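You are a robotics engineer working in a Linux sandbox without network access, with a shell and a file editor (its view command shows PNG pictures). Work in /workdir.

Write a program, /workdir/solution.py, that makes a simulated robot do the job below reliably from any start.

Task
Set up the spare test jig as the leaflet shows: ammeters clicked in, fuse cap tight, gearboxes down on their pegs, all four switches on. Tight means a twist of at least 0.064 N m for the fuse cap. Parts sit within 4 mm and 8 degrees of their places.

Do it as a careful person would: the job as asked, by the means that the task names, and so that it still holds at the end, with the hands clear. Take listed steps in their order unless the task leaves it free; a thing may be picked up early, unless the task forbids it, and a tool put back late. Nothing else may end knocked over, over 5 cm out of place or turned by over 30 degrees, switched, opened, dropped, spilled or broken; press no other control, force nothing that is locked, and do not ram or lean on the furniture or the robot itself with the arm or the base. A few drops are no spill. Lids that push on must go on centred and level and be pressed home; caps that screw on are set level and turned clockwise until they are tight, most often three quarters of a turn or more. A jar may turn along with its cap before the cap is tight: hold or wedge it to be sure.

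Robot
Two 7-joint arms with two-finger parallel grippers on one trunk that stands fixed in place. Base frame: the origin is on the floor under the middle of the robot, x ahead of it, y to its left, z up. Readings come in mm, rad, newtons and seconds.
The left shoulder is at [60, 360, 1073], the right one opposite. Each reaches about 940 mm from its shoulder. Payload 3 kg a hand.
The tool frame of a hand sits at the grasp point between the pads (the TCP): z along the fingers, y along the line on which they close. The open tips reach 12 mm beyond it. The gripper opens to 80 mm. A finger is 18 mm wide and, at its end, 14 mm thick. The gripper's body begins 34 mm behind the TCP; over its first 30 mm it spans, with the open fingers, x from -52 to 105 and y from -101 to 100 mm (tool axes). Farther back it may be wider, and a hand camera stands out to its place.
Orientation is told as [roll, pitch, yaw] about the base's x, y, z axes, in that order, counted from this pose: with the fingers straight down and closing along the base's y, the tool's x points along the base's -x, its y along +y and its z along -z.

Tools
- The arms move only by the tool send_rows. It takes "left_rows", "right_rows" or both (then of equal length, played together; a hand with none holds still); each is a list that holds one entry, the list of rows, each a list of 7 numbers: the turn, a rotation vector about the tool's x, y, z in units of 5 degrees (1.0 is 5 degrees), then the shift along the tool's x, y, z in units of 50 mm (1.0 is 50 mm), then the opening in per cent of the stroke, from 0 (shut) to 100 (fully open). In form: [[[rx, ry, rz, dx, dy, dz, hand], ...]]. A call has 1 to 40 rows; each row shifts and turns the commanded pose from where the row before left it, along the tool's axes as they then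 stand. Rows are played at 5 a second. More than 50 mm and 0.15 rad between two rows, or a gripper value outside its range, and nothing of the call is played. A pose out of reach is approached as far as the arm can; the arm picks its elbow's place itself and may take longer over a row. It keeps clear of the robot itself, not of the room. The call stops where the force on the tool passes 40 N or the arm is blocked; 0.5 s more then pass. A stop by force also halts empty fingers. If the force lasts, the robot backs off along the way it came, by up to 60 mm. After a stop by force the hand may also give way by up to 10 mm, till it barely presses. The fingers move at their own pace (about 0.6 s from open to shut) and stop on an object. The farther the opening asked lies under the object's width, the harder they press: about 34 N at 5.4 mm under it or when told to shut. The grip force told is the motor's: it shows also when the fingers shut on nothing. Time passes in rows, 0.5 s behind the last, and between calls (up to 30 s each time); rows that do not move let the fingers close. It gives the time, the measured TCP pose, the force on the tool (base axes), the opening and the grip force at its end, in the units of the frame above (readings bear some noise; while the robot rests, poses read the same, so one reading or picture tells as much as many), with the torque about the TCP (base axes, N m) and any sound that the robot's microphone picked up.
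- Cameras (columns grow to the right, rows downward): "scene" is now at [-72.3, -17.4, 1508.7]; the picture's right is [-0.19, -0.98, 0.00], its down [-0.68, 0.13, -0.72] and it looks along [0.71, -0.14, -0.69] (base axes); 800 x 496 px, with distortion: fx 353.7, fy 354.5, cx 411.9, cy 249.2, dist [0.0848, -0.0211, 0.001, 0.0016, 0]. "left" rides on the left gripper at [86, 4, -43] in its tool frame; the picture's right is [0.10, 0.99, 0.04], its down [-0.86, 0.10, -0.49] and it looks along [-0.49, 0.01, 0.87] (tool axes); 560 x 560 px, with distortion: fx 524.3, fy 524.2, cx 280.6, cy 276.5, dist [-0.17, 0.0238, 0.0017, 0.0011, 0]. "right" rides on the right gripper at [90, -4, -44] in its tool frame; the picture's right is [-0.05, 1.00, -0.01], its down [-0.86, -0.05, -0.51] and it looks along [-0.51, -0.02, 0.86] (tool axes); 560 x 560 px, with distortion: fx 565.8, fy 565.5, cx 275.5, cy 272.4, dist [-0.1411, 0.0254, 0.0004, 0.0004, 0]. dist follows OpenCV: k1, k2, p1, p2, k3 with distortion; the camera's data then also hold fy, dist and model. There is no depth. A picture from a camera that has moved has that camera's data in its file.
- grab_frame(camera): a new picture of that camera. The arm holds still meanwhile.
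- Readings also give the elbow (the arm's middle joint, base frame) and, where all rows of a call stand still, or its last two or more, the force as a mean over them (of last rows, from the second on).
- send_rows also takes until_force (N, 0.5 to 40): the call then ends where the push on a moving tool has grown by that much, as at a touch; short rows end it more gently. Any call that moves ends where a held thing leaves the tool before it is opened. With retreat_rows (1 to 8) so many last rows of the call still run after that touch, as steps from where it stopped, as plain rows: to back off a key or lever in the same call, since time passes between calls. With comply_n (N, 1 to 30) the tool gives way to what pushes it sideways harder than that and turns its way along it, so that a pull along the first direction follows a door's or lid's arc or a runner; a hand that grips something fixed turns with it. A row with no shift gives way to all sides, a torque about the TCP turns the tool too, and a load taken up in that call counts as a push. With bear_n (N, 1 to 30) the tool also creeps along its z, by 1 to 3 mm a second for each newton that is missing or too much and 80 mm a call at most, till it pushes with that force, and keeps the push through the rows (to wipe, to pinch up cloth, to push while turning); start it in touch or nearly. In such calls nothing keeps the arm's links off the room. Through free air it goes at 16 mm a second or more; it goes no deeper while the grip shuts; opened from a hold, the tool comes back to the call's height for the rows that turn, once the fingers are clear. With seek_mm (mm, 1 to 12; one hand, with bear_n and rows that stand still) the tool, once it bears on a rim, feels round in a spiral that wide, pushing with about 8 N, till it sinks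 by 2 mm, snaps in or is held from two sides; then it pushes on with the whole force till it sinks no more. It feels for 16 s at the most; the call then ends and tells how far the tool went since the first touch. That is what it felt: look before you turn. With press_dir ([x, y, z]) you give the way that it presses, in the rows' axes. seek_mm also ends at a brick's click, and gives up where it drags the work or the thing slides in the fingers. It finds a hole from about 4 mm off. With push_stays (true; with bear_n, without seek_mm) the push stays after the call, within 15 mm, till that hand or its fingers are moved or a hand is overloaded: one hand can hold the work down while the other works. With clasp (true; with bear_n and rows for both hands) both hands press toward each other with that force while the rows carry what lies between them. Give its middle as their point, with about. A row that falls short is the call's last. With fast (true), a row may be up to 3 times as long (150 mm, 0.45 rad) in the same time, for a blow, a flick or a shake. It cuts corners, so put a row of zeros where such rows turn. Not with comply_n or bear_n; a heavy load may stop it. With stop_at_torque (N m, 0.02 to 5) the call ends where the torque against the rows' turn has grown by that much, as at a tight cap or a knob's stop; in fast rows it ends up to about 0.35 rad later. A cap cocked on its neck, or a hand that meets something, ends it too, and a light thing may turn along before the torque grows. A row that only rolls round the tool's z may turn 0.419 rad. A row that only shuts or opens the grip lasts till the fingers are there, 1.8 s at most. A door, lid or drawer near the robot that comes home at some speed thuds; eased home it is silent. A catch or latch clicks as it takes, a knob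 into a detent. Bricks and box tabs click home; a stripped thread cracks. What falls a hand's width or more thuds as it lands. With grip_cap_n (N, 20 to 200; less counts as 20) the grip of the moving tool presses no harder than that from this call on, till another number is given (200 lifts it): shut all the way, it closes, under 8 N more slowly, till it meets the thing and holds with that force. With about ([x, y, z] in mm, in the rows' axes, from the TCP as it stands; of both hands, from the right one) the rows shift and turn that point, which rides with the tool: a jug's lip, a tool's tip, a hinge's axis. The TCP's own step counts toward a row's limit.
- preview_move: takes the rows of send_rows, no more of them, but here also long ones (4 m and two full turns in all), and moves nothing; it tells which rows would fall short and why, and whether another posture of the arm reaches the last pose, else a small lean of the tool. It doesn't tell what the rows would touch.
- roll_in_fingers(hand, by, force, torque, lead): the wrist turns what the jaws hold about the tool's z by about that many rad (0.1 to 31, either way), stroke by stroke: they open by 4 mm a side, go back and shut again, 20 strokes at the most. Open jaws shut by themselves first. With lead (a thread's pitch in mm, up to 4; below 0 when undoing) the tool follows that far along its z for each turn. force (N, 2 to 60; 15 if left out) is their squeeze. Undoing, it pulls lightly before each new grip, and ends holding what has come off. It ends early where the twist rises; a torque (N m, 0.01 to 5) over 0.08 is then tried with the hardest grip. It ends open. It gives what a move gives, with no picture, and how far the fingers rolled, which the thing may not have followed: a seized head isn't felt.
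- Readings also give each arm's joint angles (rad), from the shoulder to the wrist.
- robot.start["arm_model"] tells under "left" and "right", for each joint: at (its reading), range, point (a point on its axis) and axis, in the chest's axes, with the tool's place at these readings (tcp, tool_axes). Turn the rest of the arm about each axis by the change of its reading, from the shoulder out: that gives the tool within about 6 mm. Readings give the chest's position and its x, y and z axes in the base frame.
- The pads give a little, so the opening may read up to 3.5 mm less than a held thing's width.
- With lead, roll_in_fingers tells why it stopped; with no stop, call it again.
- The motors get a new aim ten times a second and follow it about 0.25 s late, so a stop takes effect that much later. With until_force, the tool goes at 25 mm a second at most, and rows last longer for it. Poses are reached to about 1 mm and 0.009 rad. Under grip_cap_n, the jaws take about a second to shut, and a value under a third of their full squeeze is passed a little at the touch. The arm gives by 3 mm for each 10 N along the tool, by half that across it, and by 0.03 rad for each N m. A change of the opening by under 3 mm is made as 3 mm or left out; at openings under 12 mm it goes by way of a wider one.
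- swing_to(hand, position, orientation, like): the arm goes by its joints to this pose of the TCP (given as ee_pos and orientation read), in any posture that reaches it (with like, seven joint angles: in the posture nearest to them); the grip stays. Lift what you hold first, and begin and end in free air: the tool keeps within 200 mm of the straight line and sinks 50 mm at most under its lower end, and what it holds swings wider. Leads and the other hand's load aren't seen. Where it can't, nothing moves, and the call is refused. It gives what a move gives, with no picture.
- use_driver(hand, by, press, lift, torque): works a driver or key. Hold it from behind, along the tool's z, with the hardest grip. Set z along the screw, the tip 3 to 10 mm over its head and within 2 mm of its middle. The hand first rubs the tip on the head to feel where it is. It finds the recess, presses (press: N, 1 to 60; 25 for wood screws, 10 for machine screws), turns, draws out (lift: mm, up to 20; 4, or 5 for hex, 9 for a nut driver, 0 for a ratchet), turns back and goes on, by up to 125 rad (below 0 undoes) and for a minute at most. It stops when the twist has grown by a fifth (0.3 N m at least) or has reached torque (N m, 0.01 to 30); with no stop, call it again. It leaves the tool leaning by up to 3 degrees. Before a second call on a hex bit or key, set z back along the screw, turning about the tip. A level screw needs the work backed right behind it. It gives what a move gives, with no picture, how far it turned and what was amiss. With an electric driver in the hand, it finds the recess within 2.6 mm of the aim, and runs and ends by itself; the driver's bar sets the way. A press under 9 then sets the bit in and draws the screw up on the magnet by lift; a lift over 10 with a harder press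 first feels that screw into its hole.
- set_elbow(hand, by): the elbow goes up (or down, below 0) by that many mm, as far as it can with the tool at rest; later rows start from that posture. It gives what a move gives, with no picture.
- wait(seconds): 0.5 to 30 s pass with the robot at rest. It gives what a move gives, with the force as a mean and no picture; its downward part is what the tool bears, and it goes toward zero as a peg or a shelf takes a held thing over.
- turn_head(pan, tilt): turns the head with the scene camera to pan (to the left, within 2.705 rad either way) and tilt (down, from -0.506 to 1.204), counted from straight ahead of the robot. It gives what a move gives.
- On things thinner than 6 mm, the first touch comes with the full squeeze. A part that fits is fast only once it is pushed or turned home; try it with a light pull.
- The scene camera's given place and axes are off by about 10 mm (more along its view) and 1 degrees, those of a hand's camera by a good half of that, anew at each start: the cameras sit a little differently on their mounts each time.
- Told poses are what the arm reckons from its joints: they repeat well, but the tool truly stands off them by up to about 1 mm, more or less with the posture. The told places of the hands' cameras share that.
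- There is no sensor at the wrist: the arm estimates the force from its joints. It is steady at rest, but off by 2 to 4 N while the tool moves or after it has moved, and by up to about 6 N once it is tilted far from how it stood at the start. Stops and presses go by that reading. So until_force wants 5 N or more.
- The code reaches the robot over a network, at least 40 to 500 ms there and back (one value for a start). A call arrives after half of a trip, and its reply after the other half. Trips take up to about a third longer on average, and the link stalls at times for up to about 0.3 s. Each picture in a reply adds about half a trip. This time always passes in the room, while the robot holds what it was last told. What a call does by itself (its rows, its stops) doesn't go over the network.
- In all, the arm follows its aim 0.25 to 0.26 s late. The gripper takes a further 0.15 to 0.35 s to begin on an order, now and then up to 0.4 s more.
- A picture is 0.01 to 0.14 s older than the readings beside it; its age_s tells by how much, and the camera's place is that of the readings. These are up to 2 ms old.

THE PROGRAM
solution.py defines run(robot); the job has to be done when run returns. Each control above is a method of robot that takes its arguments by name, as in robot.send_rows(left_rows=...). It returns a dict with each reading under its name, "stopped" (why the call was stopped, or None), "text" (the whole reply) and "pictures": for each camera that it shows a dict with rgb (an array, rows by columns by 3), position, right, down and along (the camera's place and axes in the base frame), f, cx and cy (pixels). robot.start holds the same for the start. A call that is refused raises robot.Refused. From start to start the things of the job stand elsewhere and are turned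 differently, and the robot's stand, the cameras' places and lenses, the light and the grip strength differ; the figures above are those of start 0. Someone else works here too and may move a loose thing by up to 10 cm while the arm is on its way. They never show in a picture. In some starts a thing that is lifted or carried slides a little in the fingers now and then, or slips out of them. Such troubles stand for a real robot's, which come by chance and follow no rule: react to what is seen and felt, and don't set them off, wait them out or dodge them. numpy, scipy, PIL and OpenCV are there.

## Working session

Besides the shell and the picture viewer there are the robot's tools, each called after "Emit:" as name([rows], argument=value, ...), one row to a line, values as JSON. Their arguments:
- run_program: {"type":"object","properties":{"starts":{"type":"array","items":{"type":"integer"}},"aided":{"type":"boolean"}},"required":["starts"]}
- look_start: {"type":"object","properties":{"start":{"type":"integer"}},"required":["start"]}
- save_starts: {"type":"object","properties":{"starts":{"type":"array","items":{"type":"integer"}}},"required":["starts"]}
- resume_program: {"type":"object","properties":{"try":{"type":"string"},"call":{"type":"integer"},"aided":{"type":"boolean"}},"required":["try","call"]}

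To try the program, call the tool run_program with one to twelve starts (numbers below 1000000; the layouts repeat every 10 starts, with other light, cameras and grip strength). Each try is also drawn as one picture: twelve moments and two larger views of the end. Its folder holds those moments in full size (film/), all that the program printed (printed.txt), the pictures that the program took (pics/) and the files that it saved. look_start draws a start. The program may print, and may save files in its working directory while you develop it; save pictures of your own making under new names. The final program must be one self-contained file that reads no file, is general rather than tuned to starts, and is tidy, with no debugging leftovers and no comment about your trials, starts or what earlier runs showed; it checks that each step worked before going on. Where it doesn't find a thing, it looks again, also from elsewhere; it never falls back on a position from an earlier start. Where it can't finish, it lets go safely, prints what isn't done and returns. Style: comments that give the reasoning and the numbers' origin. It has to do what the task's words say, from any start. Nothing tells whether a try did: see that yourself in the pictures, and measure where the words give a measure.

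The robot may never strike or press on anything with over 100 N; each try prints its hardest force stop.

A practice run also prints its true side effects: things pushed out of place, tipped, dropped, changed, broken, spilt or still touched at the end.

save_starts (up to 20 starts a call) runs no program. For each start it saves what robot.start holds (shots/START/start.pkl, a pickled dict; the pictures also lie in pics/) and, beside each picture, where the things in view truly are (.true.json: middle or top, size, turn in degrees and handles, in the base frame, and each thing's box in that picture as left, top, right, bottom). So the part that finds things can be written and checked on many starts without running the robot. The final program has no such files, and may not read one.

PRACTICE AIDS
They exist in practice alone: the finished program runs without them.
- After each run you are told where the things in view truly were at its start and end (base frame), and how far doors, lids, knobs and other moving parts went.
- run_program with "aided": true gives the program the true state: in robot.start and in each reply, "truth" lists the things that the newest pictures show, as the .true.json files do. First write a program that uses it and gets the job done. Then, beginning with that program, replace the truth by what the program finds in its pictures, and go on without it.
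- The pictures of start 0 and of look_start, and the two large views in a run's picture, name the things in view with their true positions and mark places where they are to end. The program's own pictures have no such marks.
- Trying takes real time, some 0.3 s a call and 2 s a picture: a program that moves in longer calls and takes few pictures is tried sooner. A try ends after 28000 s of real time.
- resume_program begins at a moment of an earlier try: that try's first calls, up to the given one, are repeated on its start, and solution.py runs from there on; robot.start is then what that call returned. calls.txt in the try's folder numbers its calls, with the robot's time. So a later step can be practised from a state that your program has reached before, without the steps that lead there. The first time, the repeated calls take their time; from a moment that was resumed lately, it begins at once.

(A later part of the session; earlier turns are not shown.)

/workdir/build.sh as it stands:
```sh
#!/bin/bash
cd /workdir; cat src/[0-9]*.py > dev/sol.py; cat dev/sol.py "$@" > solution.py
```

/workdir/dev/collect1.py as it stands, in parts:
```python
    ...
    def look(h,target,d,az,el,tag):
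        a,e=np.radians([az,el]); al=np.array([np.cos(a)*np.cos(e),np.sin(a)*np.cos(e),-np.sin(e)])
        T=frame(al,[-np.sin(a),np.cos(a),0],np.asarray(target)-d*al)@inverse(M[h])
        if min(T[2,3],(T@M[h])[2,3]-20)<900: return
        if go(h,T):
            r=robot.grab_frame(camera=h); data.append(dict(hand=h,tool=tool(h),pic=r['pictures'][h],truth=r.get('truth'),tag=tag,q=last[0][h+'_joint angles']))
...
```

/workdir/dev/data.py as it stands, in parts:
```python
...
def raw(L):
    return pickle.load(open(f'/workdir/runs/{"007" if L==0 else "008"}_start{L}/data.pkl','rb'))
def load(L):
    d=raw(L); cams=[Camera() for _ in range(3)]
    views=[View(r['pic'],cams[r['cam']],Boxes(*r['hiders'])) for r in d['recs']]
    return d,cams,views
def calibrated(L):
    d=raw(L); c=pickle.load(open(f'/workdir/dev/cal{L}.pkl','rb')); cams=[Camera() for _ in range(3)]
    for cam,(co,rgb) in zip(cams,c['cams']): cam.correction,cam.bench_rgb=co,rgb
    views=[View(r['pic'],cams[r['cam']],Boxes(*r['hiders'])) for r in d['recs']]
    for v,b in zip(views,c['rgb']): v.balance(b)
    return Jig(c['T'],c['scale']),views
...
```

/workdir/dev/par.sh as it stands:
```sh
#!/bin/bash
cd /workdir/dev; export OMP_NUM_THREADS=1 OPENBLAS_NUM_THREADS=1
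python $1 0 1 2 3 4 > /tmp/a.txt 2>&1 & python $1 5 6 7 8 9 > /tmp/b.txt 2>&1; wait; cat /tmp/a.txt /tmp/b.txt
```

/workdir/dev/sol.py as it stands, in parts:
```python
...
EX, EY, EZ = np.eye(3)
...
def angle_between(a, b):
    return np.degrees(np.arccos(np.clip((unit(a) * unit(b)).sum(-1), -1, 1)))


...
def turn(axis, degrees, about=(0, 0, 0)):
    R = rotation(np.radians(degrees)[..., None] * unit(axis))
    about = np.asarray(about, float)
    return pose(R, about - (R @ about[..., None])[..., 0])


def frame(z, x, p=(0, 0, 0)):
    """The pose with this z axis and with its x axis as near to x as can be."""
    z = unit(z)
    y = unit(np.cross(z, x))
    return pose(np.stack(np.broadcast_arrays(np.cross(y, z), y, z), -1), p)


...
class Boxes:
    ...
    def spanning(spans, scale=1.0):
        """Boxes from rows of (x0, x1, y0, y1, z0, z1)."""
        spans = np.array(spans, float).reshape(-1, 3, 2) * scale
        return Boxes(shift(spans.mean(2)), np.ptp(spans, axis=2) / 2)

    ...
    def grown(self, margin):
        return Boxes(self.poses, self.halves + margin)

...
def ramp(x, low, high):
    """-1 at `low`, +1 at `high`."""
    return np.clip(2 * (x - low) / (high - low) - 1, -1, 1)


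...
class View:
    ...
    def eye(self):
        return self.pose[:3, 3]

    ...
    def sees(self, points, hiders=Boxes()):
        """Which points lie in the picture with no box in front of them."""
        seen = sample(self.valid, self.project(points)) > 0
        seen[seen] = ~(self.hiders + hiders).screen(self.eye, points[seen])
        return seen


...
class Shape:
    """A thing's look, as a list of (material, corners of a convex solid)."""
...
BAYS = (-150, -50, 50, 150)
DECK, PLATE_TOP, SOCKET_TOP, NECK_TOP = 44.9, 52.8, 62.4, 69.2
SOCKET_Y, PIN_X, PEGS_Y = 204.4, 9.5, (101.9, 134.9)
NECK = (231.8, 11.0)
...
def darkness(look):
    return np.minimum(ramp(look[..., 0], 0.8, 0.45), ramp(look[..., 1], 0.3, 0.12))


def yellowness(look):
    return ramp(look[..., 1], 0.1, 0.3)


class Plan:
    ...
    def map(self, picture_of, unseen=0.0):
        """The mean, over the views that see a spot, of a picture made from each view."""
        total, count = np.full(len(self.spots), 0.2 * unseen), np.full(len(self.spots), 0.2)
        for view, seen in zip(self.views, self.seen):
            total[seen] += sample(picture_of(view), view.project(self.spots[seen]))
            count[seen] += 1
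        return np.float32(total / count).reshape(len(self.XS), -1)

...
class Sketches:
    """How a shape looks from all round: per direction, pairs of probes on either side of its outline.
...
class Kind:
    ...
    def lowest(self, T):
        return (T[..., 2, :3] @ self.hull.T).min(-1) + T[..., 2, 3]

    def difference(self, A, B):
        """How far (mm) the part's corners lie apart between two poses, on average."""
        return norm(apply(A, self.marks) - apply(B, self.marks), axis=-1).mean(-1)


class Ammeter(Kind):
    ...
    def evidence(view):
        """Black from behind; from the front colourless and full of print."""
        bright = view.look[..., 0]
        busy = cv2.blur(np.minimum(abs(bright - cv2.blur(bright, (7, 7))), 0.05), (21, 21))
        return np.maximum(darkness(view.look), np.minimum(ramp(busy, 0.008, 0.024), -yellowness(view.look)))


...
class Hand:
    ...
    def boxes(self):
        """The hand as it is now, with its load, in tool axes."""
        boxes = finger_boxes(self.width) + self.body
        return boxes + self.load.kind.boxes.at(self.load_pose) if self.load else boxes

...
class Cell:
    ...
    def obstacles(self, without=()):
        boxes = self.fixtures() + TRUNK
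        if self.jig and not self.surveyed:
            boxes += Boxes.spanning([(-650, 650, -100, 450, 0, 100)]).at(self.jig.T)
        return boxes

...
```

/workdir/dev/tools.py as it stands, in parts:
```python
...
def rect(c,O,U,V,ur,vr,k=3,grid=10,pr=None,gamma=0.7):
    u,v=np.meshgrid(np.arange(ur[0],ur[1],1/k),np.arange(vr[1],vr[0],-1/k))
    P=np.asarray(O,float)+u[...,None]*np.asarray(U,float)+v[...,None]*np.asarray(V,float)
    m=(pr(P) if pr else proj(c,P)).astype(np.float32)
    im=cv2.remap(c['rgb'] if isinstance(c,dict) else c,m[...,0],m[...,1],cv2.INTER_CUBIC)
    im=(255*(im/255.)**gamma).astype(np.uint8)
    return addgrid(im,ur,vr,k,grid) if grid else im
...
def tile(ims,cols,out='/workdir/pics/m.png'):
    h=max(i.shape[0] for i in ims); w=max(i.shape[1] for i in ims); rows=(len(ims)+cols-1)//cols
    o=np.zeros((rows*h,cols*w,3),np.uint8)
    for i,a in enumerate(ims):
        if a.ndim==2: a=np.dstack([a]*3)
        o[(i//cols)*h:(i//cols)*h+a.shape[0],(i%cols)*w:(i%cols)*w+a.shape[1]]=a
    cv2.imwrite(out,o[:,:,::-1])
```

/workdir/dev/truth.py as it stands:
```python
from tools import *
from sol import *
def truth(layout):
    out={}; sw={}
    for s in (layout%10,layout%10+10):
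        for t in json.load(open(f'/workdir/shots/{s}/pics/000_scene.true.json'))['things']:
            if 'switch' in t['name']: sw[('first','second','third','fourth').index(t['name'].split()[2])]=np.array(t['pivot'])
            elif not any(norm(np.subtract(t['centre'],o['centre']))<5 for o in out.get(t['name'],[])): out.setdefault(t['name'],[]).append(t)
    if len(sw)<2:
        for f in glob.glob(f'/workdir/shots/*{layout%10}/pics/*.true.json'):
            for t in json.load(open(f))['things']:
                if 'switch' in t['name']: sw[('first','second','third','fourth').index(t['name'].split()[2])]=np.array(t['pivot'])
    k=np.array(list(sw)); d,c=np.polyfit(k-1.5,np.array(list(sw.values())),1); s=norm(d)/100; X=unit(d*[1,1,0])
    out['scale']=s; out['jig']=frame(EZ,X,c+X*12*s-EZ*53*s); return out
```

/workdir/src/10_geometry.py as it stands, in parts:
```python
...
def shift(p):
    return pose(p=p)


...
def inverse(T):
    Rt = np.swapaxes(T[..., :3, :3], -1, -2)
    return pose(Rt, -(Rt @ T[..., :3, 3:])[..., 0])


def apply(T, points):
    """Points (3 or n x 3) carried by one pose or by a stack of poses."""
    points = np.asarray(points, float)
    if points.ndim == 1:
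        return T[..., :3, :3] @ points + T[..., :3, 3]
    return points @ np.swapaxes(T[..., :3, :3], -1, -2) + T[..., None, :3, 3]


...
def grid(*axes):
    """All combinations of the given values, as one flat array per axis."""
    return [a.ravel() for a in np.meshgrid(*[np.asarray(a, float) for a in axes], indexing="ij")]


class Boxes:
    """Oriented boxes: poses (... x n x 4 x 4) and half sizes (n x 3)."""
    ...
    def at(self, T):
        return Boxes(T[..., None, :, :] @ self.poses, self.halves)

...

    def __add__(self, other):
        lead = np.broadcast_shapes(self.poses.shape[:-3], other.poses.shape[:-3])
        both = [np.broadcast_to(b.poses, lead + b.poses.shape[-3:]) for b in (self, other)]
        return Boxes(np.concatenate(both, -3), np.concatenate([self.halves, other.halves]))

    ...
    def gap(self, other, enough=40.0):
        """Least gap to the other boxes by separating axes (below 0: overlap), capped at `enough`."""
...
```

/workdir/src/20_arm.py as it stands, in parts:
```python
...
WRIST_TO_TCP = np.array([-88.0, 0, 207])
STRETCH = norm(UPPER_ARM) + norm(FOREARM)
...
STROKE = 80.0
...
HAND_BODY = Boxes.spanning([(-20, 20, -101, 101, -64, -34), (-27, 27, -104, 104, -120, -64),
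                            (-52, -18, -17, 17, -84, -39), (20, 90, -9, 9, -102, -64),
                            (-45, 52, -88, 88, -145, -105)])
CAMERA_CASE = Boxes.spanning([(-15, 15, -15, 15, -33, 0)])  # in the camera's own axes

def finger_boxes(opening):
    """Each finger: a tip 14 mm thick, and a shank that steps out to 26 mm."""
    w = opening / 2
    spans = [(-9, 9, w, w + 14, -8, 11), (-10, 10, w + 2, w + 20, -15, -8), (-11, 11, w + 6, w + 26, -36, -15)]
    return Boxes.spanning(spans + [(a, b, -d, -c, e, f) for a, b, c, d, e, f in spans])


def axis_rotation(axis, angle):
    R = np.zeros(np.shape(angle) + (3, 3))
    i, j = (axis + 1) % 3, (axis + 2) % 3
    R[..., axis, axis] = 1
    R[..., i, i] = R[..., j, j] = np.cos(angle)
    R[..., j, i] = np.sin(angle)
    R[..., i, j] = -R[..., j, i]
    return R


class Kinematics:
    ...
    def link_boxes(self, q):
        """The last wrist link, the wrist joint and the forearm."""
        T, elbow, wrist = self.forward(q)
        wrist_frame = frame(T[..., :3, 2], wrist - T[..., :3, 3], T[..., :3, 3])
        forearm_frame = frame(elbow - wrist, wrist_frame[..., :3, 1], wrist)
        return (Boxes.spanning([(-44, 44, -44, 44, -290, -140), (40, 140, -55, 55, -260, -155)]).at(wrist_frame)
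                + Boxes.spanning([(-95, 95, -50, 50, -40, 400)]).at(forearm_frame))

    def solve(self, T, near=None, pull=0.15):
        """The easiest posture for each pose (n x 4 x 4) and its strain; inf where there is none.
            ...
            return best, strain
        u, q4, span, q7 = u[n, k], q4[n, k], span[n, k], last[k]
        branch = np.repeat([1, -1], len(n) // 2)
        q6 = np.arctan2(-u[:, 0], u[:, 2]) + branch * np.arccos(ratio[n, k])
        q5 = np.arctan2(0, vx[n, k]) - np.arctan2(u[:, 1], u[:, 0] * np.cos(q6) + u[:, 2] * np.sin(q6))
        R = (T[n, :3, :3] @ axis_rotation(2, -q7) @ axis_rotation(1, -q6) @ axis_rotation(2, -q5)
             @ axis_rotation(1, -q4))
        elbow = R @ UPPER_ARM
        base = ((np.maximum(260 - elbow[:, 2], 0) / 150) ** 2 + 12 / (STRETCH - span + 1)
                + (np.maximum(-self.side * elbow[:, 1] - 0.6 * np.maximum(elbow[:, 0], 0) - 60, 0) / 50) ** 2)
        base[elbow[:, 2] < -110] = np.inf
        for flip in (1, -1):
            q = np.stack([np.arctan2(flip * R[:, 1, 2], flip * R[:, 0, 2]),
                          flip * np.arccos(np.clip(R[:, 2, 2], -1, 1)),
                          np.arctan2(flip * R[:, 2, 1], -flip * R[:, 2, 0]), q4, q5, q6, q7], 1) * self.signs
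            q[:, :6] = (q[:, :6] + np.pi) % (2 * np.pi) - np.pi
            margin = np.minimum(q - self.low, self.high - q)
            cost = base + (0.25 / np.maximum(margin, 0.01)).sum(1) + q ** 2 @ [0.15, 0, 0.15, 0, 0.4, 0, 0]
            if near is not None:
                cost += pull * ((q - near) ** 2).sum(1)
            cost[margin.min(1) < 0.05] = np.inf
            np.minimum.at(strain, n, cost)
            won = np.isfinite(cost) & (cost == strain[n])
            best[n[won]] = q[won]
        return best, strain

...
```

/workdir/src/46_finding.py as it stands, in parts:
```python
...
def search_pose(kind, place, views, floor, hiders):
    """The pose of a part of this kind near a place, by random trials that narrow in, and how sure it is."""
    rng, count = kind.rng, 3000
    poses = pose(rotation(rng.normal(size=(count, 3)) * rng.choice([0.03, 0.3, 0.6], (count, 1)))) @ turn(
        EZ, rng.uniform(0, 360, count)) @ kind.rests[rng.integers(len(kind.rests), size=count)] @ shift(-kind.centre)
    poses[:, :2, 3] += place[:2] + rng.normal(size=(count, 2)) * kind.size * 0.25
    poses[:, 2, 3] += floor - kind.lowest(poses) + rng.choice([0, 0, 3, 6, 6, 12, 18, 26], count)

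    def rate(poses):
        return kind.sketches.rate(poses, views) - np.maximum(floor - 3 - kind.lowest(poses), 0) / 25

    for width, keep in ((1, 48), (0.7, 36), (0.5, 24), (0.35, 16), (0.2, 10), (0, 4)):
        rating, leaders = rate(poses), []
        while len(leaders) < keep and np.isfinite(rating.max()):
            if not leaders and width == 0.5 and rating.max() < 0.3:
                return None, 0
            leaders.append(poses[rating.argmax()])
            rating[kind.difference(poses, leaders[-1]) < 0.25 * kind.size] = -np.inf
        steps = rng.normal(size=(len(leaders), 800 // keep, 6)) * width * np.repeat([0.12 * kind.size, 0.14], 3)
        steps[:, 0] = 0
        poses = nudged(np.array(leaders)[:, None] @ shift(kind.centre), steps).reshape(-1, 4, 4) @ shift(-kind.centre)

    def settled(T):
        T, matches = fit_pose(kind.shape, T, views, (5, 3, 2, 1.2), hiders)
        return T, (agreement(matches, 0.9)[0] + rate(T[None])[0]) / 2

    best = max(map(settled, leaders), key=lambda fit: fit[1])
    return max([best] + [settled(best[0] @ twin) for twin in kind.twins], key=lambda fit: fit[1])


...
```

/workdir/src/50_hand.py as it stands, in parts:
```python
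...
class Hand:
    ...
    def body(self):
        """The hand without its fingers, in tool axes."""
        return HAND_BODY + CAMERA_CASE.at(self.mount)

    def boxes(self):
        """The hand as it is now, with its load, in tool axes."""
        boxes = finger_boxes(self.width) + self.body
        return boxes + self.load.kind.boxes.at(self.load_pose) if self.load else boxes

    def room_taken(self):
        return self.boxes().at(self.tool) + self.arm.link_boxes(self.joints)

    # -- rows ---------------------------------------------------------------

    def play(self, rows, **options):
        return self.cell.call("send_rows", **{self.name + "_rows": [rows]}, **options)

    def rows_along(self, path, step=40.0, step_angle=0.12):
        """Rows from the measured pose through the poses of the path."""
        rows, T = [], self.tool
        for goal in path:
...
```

View /workdir/pics/m.png

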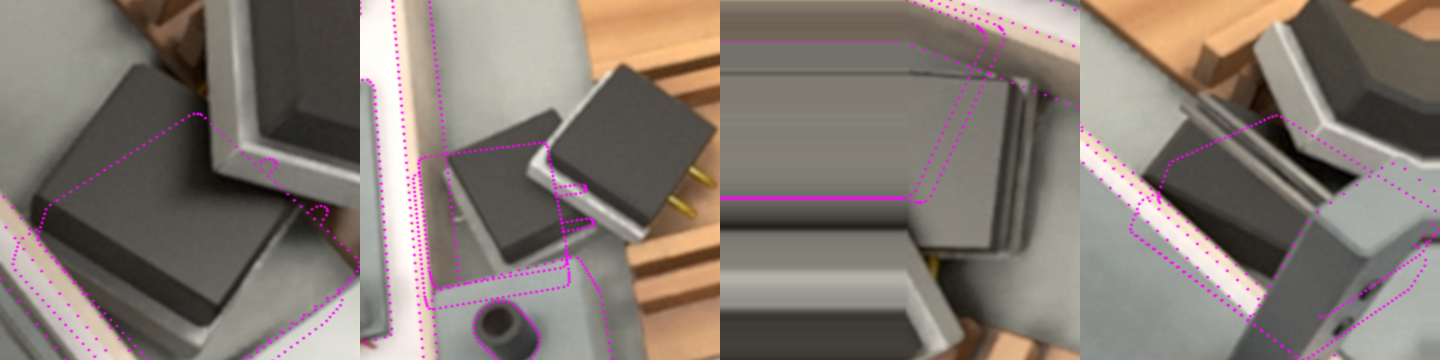

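```bash
cd /workdir && python - <<'E'
s=open('src/46_finding.py').read()
s=s.replace('''    def rate(poses):
        return kind.sketches.rate(poses, views) - np.maximum(floor - 3 - kind.lowest(poses), 0) / 25
''','''    neighbours = hiders.near(place, 2 * kind.size)

    def rate(poses):
        overlap = np.maximum(floor - kind.lowest(poses), -kind.boxes.at(poses).gap(neighbours, 0))
        return kind.sketches.rate(poses, views) - np.clip(overlap - 4, 0, 15) / 50
''')
s=s.replace("rating.max() < 0.3:","rating.max() < 0.2:")
open('src/46_finding.py','w').write(s)
s=open('src/10_geometry.py').read()
s=s.replace('''    def __add__(self, other):''','''    def near(self, point, distance):
        keep = norm(np.maximum(abs(apply(inverse(self.poses), point)) - self.halves, 0), axis=1) < distance
        return Boxes(self.poses[keep], self.halves[keep])

    def __add__(self, other):''')
open('src/10_geometry.py','w').write(s)
E
./build.sh; cd dev; export OMP_NUM_THREADS=1; python t_parts.py 2 > /tmp/a.txt & python t_parts.py 3 8; wait; cat /tmp/a.txt
cat > /tmp/r.py <<'E'
import sys; sys.path.insert(0,'/workdir/dev')
from data import *
ims=[]
for L in range(10):
    jig,views=calibrated(L); lf,ho,ty=pickle.load(open(f'flat{L}.pkl','rb'))
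    h=lf.halves[0]; F=lf.poses[0]@shift([0,-h[1],-h[2]]); s=(h[0]-3)/210
    P=apply(F,np.stack(grid(np.arange(-90,200,20),[-2],(30,60,90)),1)*s)
    v=max(views[1:],key=lambda v:v.sees(P).mean()-norm(v.eye-P.mean(0))/3000)
    ims.append(rect(v.rgb,F[:3,3],F[:3,0]*s,F[:3,2]*s,(-110,210),(5,125),k=2.8,grid=0,pr=v.project,gamma=1))
tile(ims,2)
E
python /tmp/r.py
```

```text
3 kinds 1.7
   yellow gearbox 4 tries 4 3.5: [m1.21 s0.72 e0.9] [m1.02 s0.65 e1.4] [m0.94 s0.57 e1.3] [m0.95 s0.66 e2.1] 
   plug-in ammeter 4 tries 12 8.8: [m1.25 s0.76 e2.3] [m1.11 s0.72 e2.3] [m0.62 s0.76 e3.2] [m0.59 s0.77 e0.6] 
   fuse cap 1 tries 1 0.9: [m1.44 s0.89 e1.3] 
8 kinds 1.6
   yellow gearbox 4 tries 4 3.0: [m1.30 s0.72 e1.3] [m1.24 s0.80 e2.0] [m1.18 s0.81 e1.7] [m1.05 s0.81 e1.5] 
   plug-in ammeter 4 tries 4 3.2: [m1.34 s0.82 e2.6] [m1.27 s0.85 e2.3] [m1.14 s0.73 e1.2] [m1.07 s0.82 e2.9] 
   fuse cap 1 tries 1 0.8: [m1.16 s0.82 e2.2] 
2 kinds 1.7
   yellow gearbox 4 tries 4 3.7: [m1.41 s0.74 e1.1] [m1.27 s0.83 e0.8] [m1.23 s0.70 e1.2] [m1.18 s0.75 e1.3] 
   plug-in ammeter 3 tries 24 13.9: [m1.35 s0.88 e1.6] [m0.83 s0.00 e-1.0] [m0.75 s0.55 e147.5] [m0.75 s0.87 e1.3] [m0.70 s0.65 e1.4] [m0.75 s0.41 e9.8] [m0.69 s0.43 e9.8] [m0.59 s0.00 e-1.0] [m0.47 s0.00 e-1.0] [m0.47 s0.35 e28.6] [m0.40 s0.57 e1.7] 
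   fuse cap 1 tries 1 0.8: [m1.10 s0.88 e1.2] 
```

View /workdir/pics/m.png

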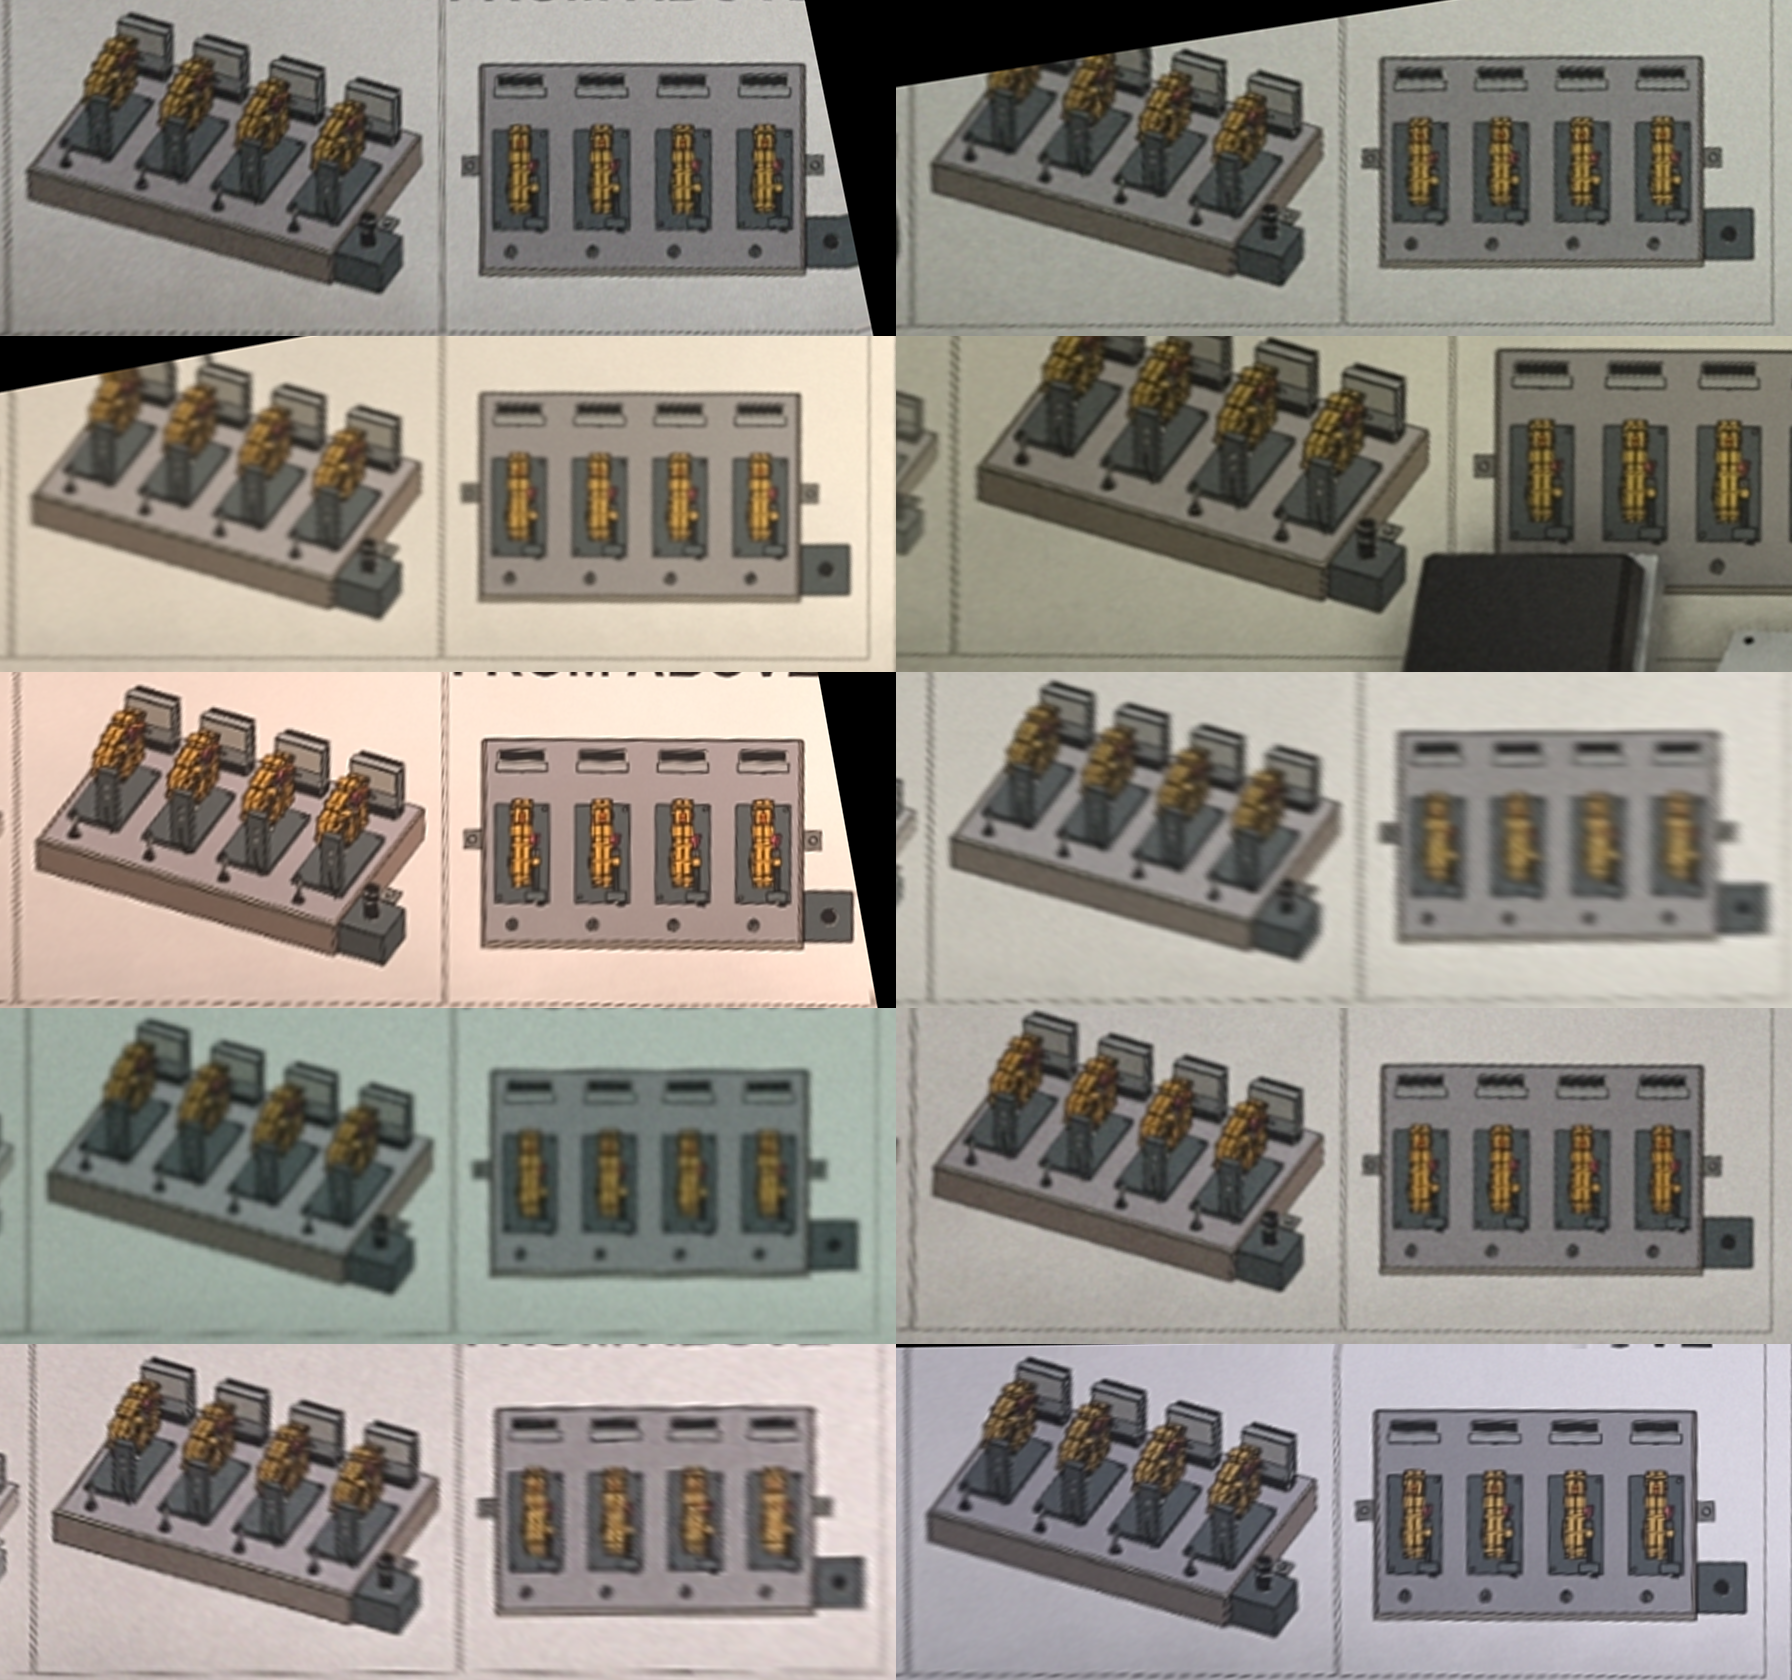

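```bash
cd /workdir
python - <<'E'
s=open('src/20_arm.py').read()
a=s.index('def finger_boxes'); b=s.index('def axis_rotation')
s=s[:a].rstrip('\n')+'''
# Each finger, when shut: a tip 14 mm thick, and a shank that steps out to 26 mm.
FINGER = Boxes.spanning([(-9, 9, 0, 14, -8, 11.5), (-10, 10, 2, 20, -15, -8), (-11, 11, 6, 26, -36, -15)])


def finger_boxes(opening):
    aside = shift(np.multiply.outer(opening, EY / 2))
    return FINGER.at(aside) + FINGER.at(turn(EZ, 180) @ aside)


'''+s[b:]
s=s.replace("12 / (STRETCH - span + 1)","40 / (STRETCH - span + 2)")
open('src/20_arm.py','w').write(s)
E
cat > src/47_kinds.py <<'E'

# ---------------------------------------------------------------------------
# The three kinds of part: how each lies, is held and is seated.
# ---------------------------------------------------------------------------

class Grasps:
    """Tool poses in a part's axes, with the part's width there and a cost for a poor hold."""

    def __init__(self, poses, widths, costs):
        self.poses, self.widths, self.costs = poses, widths, costs
        self.openings = np.minimum(widths + 10, STROKE)

    def __getitem__(self, index):
        return Grasps(self.poses[index], self.widths[index], self.costs[index])


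class Kind:
    """What the subclasses give, in model measures:

    spans: boxes round the part.  level: the height at which it shows best from above.
    rests: its usual ways to lie.  twin_turns: turns under which it looks much the same.
    holds: rows of closing axis, width, grasp point and cost; each is taken from all round that axis.
    sure_enough: the rating from which a fit is believed; chance fits to shadows stay under it.
    """

    spins = np.eye(4)[None]  # turns that leave the part as it is

    def __init__(self, scale):
        self.scale, self.rng = scale, np.random.default_rng(0)
        self.shape = Shape(self.solids(), scale, 2.5)
        self.boxes = Boxes.spanning(self.spans, scale)
        corners = np.concatenate([corners for _, corners in self.shape.solids])
        self.hull = corners[ConvexHull(corners).vertices]
        self.centre = (corners.min(0) + corners.max(0)) / 2
        self.size = np.ptp(corners, axis=0).max() / 2
        self.marks = np.stack(grid(*zip(corners.min(0), corners.max(0))), 1)
        self.twins = [turn(axis, degrees, np.multiply(about, scale)) for axis, degrees, about in self.twin_turns]
        self.sketches = Sketches(self.shape, self.centre, 0.2 * self.size + 1)
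        self.grasps = self.all_grasps()

    def all_grasps(self):
        angles, rolls = grid(np.arange(0, 360, 10), (0, 180))
        poses = [shift(np.multiply(point, self.scale)) @ turn(axis, angles) @ frame(np.roll(axis, 1), np.roll(axis, 2))
                 @ turn(EZ, rolls) for axis, _, point, _ in self.holds]
        widths, costs = (np.repeat([hold[k] for hold in self.holds], len(angles)) for k in (1, 3))
        grasps = Grasps(np.concatenate(poses), widths * self.scale, costs)
        camera = CAMERA_CASE.at(USUAL_MOUNT).grown(4)
        room = (HAND_BODY + camera).at(grasps.poses).gap(self.boxes) - 2
        for back in (0, 15, 30):
            room = np.minimum(room, finger_boxes(grasps.openings).at(grasps.poses @ shift(-back * EZ)).gap(self.boxes))
        return grasps[room > 1]

    def lowest(self, T):
        return (T[..., 2, :3] @ self.hull.T).min(-1) + T[..., 2, 3]

    def difference(self, A, B):
        """How far (mm) the part's corners lie apart between two poses, on average."""
        return norm(apply(A, self.marks) - apply(B, self.marks), axis=-1).mean(-1)


class Ammeter(Kind):
    name, solids, level, sure_enough = "ammeter", staticmethod(ammeter_solids), 26, 0.57
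    spans = [(-32, 32, -14.6, -1.5, 0, 58.2), (-29.7, 29.7, -1.5, 13.4, 0.3, 54.5), (-11.5, 11.5, -2, 2, -13.7, 0)]
    rests = turn(EX, [90, 90, 90, -90, -90, 0])
    twin_turns = [(EY, degrees, (0, 0, 28)) for degrees in (90, 180, 270)]
    holds = ([(EX, 64, (0, y, z), cost) for y, cost in ((-6, 0), (-0.5, 0.7), (3, 2)) for z in (11, 20, 32, 40, 47)]
             + [(EY, 28, (x, -0.6, z), 0.3 + abs(x) / 30) for x in (-20, 0, 20) for z in (11, 28, 44)]
             + [(EZ, 58.2, (x, y, 29.1), cost) for x in (-23, 23) for y, cost in ((-6, 1), (-0.5, 1.7), (3, 3))])
    hover = 19  # how high it is held over its seat: the pins are 13.7 long

    @staticmethod
    def seats(jig):
        return [jig.at(x, SOCKET_Y, SOCKET_TOP) for x in BAYS]

    @staticmethod
    def evidence(view):
        """Black from behind; from the front colourless and full of print."""
        bright = view.look[..., 0]
        busy = cv2.blur(np.minimum(abs(bright - cv2.blur(bright, (7, 7))), 0.05), (21, 21))
        return np.maximum(darkness(view.look), np.minimum(ramp(busy, 0.008, 0.024), -yellowness(view.look)))


class Cap(Kind):
    name, solids, level, sure_enough = "fuse cap", staticmethod(cap_solids), 14, 0.62
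    spans = [(-10.3, 10.3, -6, 6, 0, 14.7), (-6, 6, -10.3, 10.3, 0, 14.7), (-5, 5, -5, 5, -7.9, 0),
             (-2.4, 2.4, -2.4, 2.4, -22.3, -7.9)]
    rests = turn(EX, [90, 90, 70, 180])
    twin_turns = [(axis, degrees, (0, 0, 7)) for axis in (EX, EY) for degrees in (90, -90)] + [(EX, 180, (0, 0, 7))]
    holds = [(EX, 20.7, (0, y, z), cost + (z > 10)) for y, cost in ((0, 0), (4.5, 0.5), (7, 1.5)) for z in (9, 15)]
    spins = turn(EZ, np.arange(0, 360, 10))
    hover = 27

    def __init__(self, scale):
        super().__init__(scale)
        self.marks *= EZ  # it is round: only its axis counts

    @staticmethod
    def seats(jig):
        return [jig.at(*NECK, NECK_TOP + 3)]

    @staticmethod
    def evidence(view):
        return darkness(view.look)


class Gearbox(Kind):
    name, solids, level, sure_enough = "gearbox", staticmethod(gearbox_solids), 45, 0.5
    spans = [(-13.1, 13.1, -8.3, 46.6, 0, 35), (-13.2, 13.2, -8.3, 54.2, 35, 69), (-15.9, 13.1, -54.4, -8.3, 9, 62),
             (-13.2, 13.2, -35, 23, 62, 77), (13, 22.7, -27.9, -8, 48, 64.5), (13, 19.4, -6.5, 12, 51.5, 69.7)]
    rests = np.array([np.eye(4)] * 4 + [turn(EY, 90), turn(EY, -90)])
    twin_turns = [(EZ, 180, (0, 0, 0))]
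    holds = ([(EX, 26.4, (0, y, z), cost) for y, z, cost in ((27, 54, 0), (27, 61, 0.3), (38, 48, 0.7), (40, 58, 1),
                                                             (34, 26, 0.5), (32, 13, 0.5), (8, 13, 0.5))]
             + [(EX, 28, (-0.8, y, z), 3) for y, z in ((-42, 52), (-41, 40), (-34, 28))])
    hover = 30

    @staticmethod
    def seats(jig):
        return [jig.at(x, PEGS_Y[0] - 3, 80) for x in BAYS]

    @staticmethod
    def evidence(view):
        return yellowness(view.look)


class Part:
    def __init__(self, kind, T):
        self.kind, self.T = kind, T
        self.seat = None  # the number of its seat, once it is in

    @property
    def middle(self):
        return apply(self.T, self.kind.centre)

E
python - <<'E'
s=open('/workdir/src/20_arm.py').read()
s=s.replace("# Each finger, when shut","USUAL_MOUNT = frame([-0.5, 0, 0.87], EY, [88, 0, -44])  # for planning; each start's own is read from its pictures\n# Each finger, when shut")
open('/workdir/src/20_arm.py','w').write(s)
s=open('/workdir/src/50_hand.py').read()
s=s.replace('''    # -- rows ----''','''    def effort(self, paths, openings, obstacles):
        """How awkward it is to work along short paths (n x steps x 4 x 4); inf where it can't be done.

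        It adds up the arm's strain and the lack of room, and also gives the posture at the first step.
        """
        cost, postures = np.zeros(len(paths)), np.zeros((len(paths), 7))
        openings, places = np.broadcast_to(openings, cost.shape), paths[..., :3, 3].reshape(-1, 3)
        cost[norm(paths[:, 0, :3, 3] - self.arm.shoulder, axis=1) > STRETCH + norm(WRIST_TO_TCP)] = np.inf
        if not np.isfinite(cost).any():
            return cost, postures
        middle, extent = places.mean(0), norm(np.ptp(places, axis=0))

        def charge(gap, least, easy):
            return np.where(gap < least, np.inf, 3 * (np.maximum(easy - gap, 0) / (easy - least)) ** 2)

        for step in range(paths.shape[1]):
            weight = 0.1 if step else 1
            ok = np.isfinite(cost)
            cost[ok] += weight * charge(finger_boxes(openings[ok]).at(paths[ok, step]).gap(
                obstacles.near(middle, extent + 90), 5), 1, 5)
            ok = np.isfinite(cost)
            cost[ok] += weight * charge(self.body.at(paths[ok, step]).gap(obstacles.near(middle, extent + 200), 15), 3, 15)
            ok = np.isfinite(cost)
            q, strain = self.arm.solve(paths[ok, step], postures[ok] if step else None, 20)
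            cost[ok] += weight * (strain + charge(self.arm.link_boxes(q).gap(obstacles), 10, 40))
            if not step:
                postures[ok] = q
        return cost, postures

    # -- rows ----''')
open('/workdir/src/50_hand.py','w').write(s)
s=open('/workdir/src/20_arm.py').read()
s=s.replace("cost += pull * ((q - near) ** 2).sum(1)","cost += pull * ((q - np.broadcast_to(near, best.shape)[n]) ** 2).sum(1)")
open('/workdir/src/20_arm.py','w').write(s)
E
./build.sh; cd dev; cat > t_plan.py <<'E'
from data import *
import sys,warnings; warnings.simplefilter('ignore')
class R: pass
def scene(L):
    r=R(); r.start=raw(L)['start']; cell=Cell(r); cell.jig,views=calibrated(L); cell.leaflet,ho,ty=pickle.load(open(f'flat{L}.pkl','rb')); cell.surveyed=True
    for h,i in zip(cell.hands,(1,12)): h.camera=views[i].camera
    kinds=[K(cell.jig.scale) for K in (Gearbox,Ammeter,Cap)]
    cell.parts=[Part(kinds[k],T) for k,T,_ in pickle.load(open(f'parts{L}.pkl','rb'))]
    return cell,kinds,ho+ty
if __name__=='__main__':
  for L in map(int,sys.argv[1:]):
    cell,kinds,flat=scene(L); print(L,[len(k.grasps.poses) for k in kinds])
    for p in cell.parts:
        ob=cell.obstacles()+flat
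        for o in cell.parts:
            if o is not p: ob+=o.kind.boxes.at(o.T)
        g=p.kind.grasps; t=time.time(); s=''
        tools=(p.T@p.kind.spins[:,None]@g.poses).reshape(-1,4,4); n=len(p.kind.spins)
        paths=np.stack([tools,tools@shift(-45*EZ),shift(40*EZ)@tools],1)
        for h in cell.hands:
            c,q=h.effort(paths,np.tile(g.openings,n),ob); c+=np.tile(g.costs,n); k=c.argmin()
            if np.isfinite(c[k]): s+=' %s n%d c%.1f lean%d w%d'%(h.name[0],np.isfinite(c).sum(),c[k],angle_between(tools[k,:3,2],-EZ),np.tile(g.widths,n)[k])
        if not s or min(float(x[1:]) for x in s.split() if x[0]=='c')>7: print('  ',p.kind.name,apply(inverse(cell.jig.T),p.middle)[:2].round(),s or 'NONE',round(time.time()-t,1))
    ob=cell.obstacles()+flat
    for kind in (kinds[1],kinds[2],kinds[0]):
        s=''; g=kind.grasps; n=len(kind.spins); seats=kind.seats(cell.jig)
        for S in seats:
            o2=ob
            for X in seats:
                if X is not S: o2+=kind.boxes.at(X)
            tools=(S@kind.spins[:,None]@g.poses).reshape(-1,4,4); paths=np.stack([tools,tools@shift(-45*EZ),shift(40*EZ)@tools],1); s+=' |'
            for h in cell.hands:
                c,q=h.effort(paths,np.tile(g.openings,n),o2); c+=np.tile(g.costs,n); k=c.argmin()
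                if np.isfinite(c[k]): s+=' %s n%d c%.1f l%d'%(h.name[0],np.isfinite(c).sum(),c[k],angle_between(tools[k,:3,2],-EZ))
        print('   seat',kind.name,s)
        for X in seats: ob+=kind.boxes.at(X)
E
./par.sh t_plan.py
```

```text
0 [220, 1034, 380]
   gearbox [-228.  106.] NONE 0.0
   gearbox [-297.  217.]  l n4 c8.2 lean29 w27 0.0
   fuse cap [305. 128.] NONE 0.4
   seat ammeter  | l n4 c10.4 l30 r n17 c5.2 l30 | r n69 c3.1 l20 | r n101 c2.4 l20 | r n130 c2.0 l9
   seat fuse cap  | l n61 c16.0 l59 r n2809 c1.9 l0
   seat gearbox  | l n9 c4.9 l9 r n17 c3.7 l9 | l n3 c10.8 l20 r n25 c2.4 l9 | r n33 c2.0 l9 | r n41 c1.9 l9
1 [220, 1028, 368]
   gearbox [-434.  261.] NONE 0.0
   gearbox [-165.  280.] NONE 0.0
   gearbox [-228.   50.] NONE 0.0
   ammeter [421. 321.]  r n1 c23.0 lean24 w58 0.0
   fuse cap [267.  61.] NONE 0.6
   seat ammeter  | l n88 c3.1 l20 | l n39 c3.3 l30 | l n20 c4.2 l30 r n16 c4.8 l30 | l n6 c8.2 l30 r n93 c3.1 l20
   seat fuse cap  | l n1804 c3.0 l20 r n2731 c1.8 l19
   seat gearbox  | l n25 c2.2 l9 | l n25 c2.4 l9 r n3 c7.4 l20 | l n17 c2.9 l9 r n17 c3.4 l9 | l n9 c4.3 l20 r n25 c2.4 l9
2 [221, 1009, 356]
   gearbox [-265.  286.] NONE 0.0
   gearbox [-467.  263.] NONE 0.0
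   fuse cap [245. -35.] NONE 0.5
   seat ammeter  | l n79 c2.8 l20 | l n66 c2.7 l20 | l n52 c3.1 l30 r n2 c13.2 l30 | l n27 c3.9 l30 r n64 c3.7 l30
   seat fuse cap  | l n2035 c2.1 l0 r n2623 c1.8 l19
   seat gearbox  | l n31 c2.0 l9 | l n29 c2.1 l9 | l n25 c2.3 l9 r n9 c5.0 l20 | l n21 c2.7 l9 r n25 c2.7 l9
3 [220, 998, 356]
   gearbox [-190.  265.]  l n9 c10.9 lean10 w29 0.0
   ammeter [172. 283.] NONE 0.0
   ammeter [ 92. 300.] NONE 0.0
   seat ammeter  | l n115 c2.3 l9 | l n76 c2.6 l20 | l n59 c3.2 l20 r n37 c3.9 l30 | l n16 c4.7 l30 r n94 c2.6 l20
   seat fuse cap  | l n1810 c2.5 l9 r n2712 c1.7 l9
   seat gearbox  | l n33 c2.0 l0 | l n33 c2.1 l9 r n7 c5.6 l20 | l n25 c2.4 l9 r n21 c2.9 l9 | l n17 c3.2 l9 r n33 c2.2 l9
4 [211, 989, 356]
   gearbox [-228.   64.] NONE 0.0
   fuse cap [411. 136.]  r n1 c9.3 lean32 w22 0.3
   seat ammeter  | l n126 c2.1 l9 | l n70 c2.7 l20 r n13 c5.0 l30 | l n35 c4.1 l30 r n35 c3.4 l30 | r n93 c2.9 l20
   seat fuse cap  | l n664 c6.1 l30 r n2711 c1.7 l9
   seat gearbox  | l n41 c1.9 l0 r n5 c6.4 l20 | l n33 c2.3 l9 r n17 c3.4 l9 | l n21 c3.1 l9 r n25 c2.5 l9 | l n5 c6.9 l20 r n29 c2.2 l9
5 [220, 1089, 392]
   gearbox [-199.  260.]  r n7 c9.7 lean19 w24 0.0
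   ammeter [466. 282.]  r n26 c9.6 lean6 w53 0.0
   ammeter [403. 321.]  r n2 c14.7 lean13 w53 0.0
   ammeter [305. 317.]  r n10 c8.8 lean15 w59 0.0
   seat ammeter  | l n6 c8.9 l30 r n75 c3.8 l9 | r n101 c2.7 l0 | r n119 c2.1 l0 | r n156 c1.9 l0
   seat fuse cap  | r n2875 c2.0 l9
   seat gearbox  | l n7 c4.1 l20 r n26 c2.4 l9 | l n1 c7.1 l20 r n36 c1.9 l0 | r n40 c1.7 l0 | r n42 c1.6 l9
6 [219, 1076, 392]
   gearbox [-275.  300.]  l n4 c9.0 lean29 w26 0.0
   gearbox [-238.   42.] NONE 0.0
   ammeter [472. 272.] NONE 0.0
   fuse cap [397. 264.] NONE 0.2
   seat ammeter  | l n125 c3.3 l0 | l n67 c3.7 l9 | l n39 c4.6 l30 | l n15 c6.2 l30 r n15 c6.0 l30
   seat fuse cap  | l n1783 c2.7 l9 r n2749 c1.9 l20
   seat gearbox  | l n33 c2.0 l0 | l n29 c2.2 l9 | l n25 c2.5 l9 r n7 c5.0 l20 | l n17 c3.6 l9 r n17 c3.4 l9
7 [220, 1027, 368]
   gearbox [-150.  268.] NONE 0.0
   ammeter [246. 124.] NONE 0.0
   fuse cap [340. 377.] NONE 0.2
   seat ammeter  | l n99 c2.9 l20 r n12 c5.8 l30 | l n36 c3.7 l30 r n58 c3.2 l20 | l n8 c6.3 l30 r n84 c2.4 l20 | r n129 c2.0 l9
   seat fuse cap  | l n719 c6.9 l30 r n2636 c1.9 l19
   seat gearbox  | l n29 c2.2 l9 r n17 c4.0 l9 | l n25 c2.7 l9 r n25 c2.5 l9 | l n13 c4.1 l9 r n33 c2.1 l9 | l n3 c11.4 l20 r n41 c1.9 l0
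8 [211, 987, 354]
   gearbox [-240.  246.] NONE 0.0
   gearbox [-444.  189.] NONE 0.0
   ammeter [305. 294.]  r n11 c10.5 lean16 w69 0.1
   fuse cap [502.  79.] NONE 0.4
   seat ammeter  | l n15 c4.6 l30 | l n12 c5.1 l30 | l n5 c8.3 l30 r n11 c5.7 l30 | r n82 c3.1 l20
   seat fuse cap  | l n1613 c3.2 l30 r n2692 c1.6 l9
   seat gearbox  | l n17 c2.9 l9 | l n17 c3.2 l9 r n2 c11.7 l9 | l n11 c4.2 l9 r n15 c3.9 l9 | l n5 c7.2 l20 r n25 c2.4 l9
9 [219, 1006, 356]
   gearbox [-241.  170.] NONE 0.0
   ammeter [401. 395.] NONE 0.0
   ammeter [307. 385.] NONE 0.0
   seat ammeter  | l n29 c3.5 l30 | l n19 c3.9 l30 r n17 c5.2 l30 | l n10 c5.5 l30 r n69 c2.8 l20 | r n124 c2.1 l9
   seat fuse cap  | l n1543 c3.6 l30 r n2815 c1.9 l9
   seat gearbox  | l n23 c2.4 l9 | l n17 c2.7 l9 r n17 c3.8 l9 | l n15 c3.5 l9 r n29 c2.3 l9 | l n7 c5.6 l20 r n41 c2.0 l0
```

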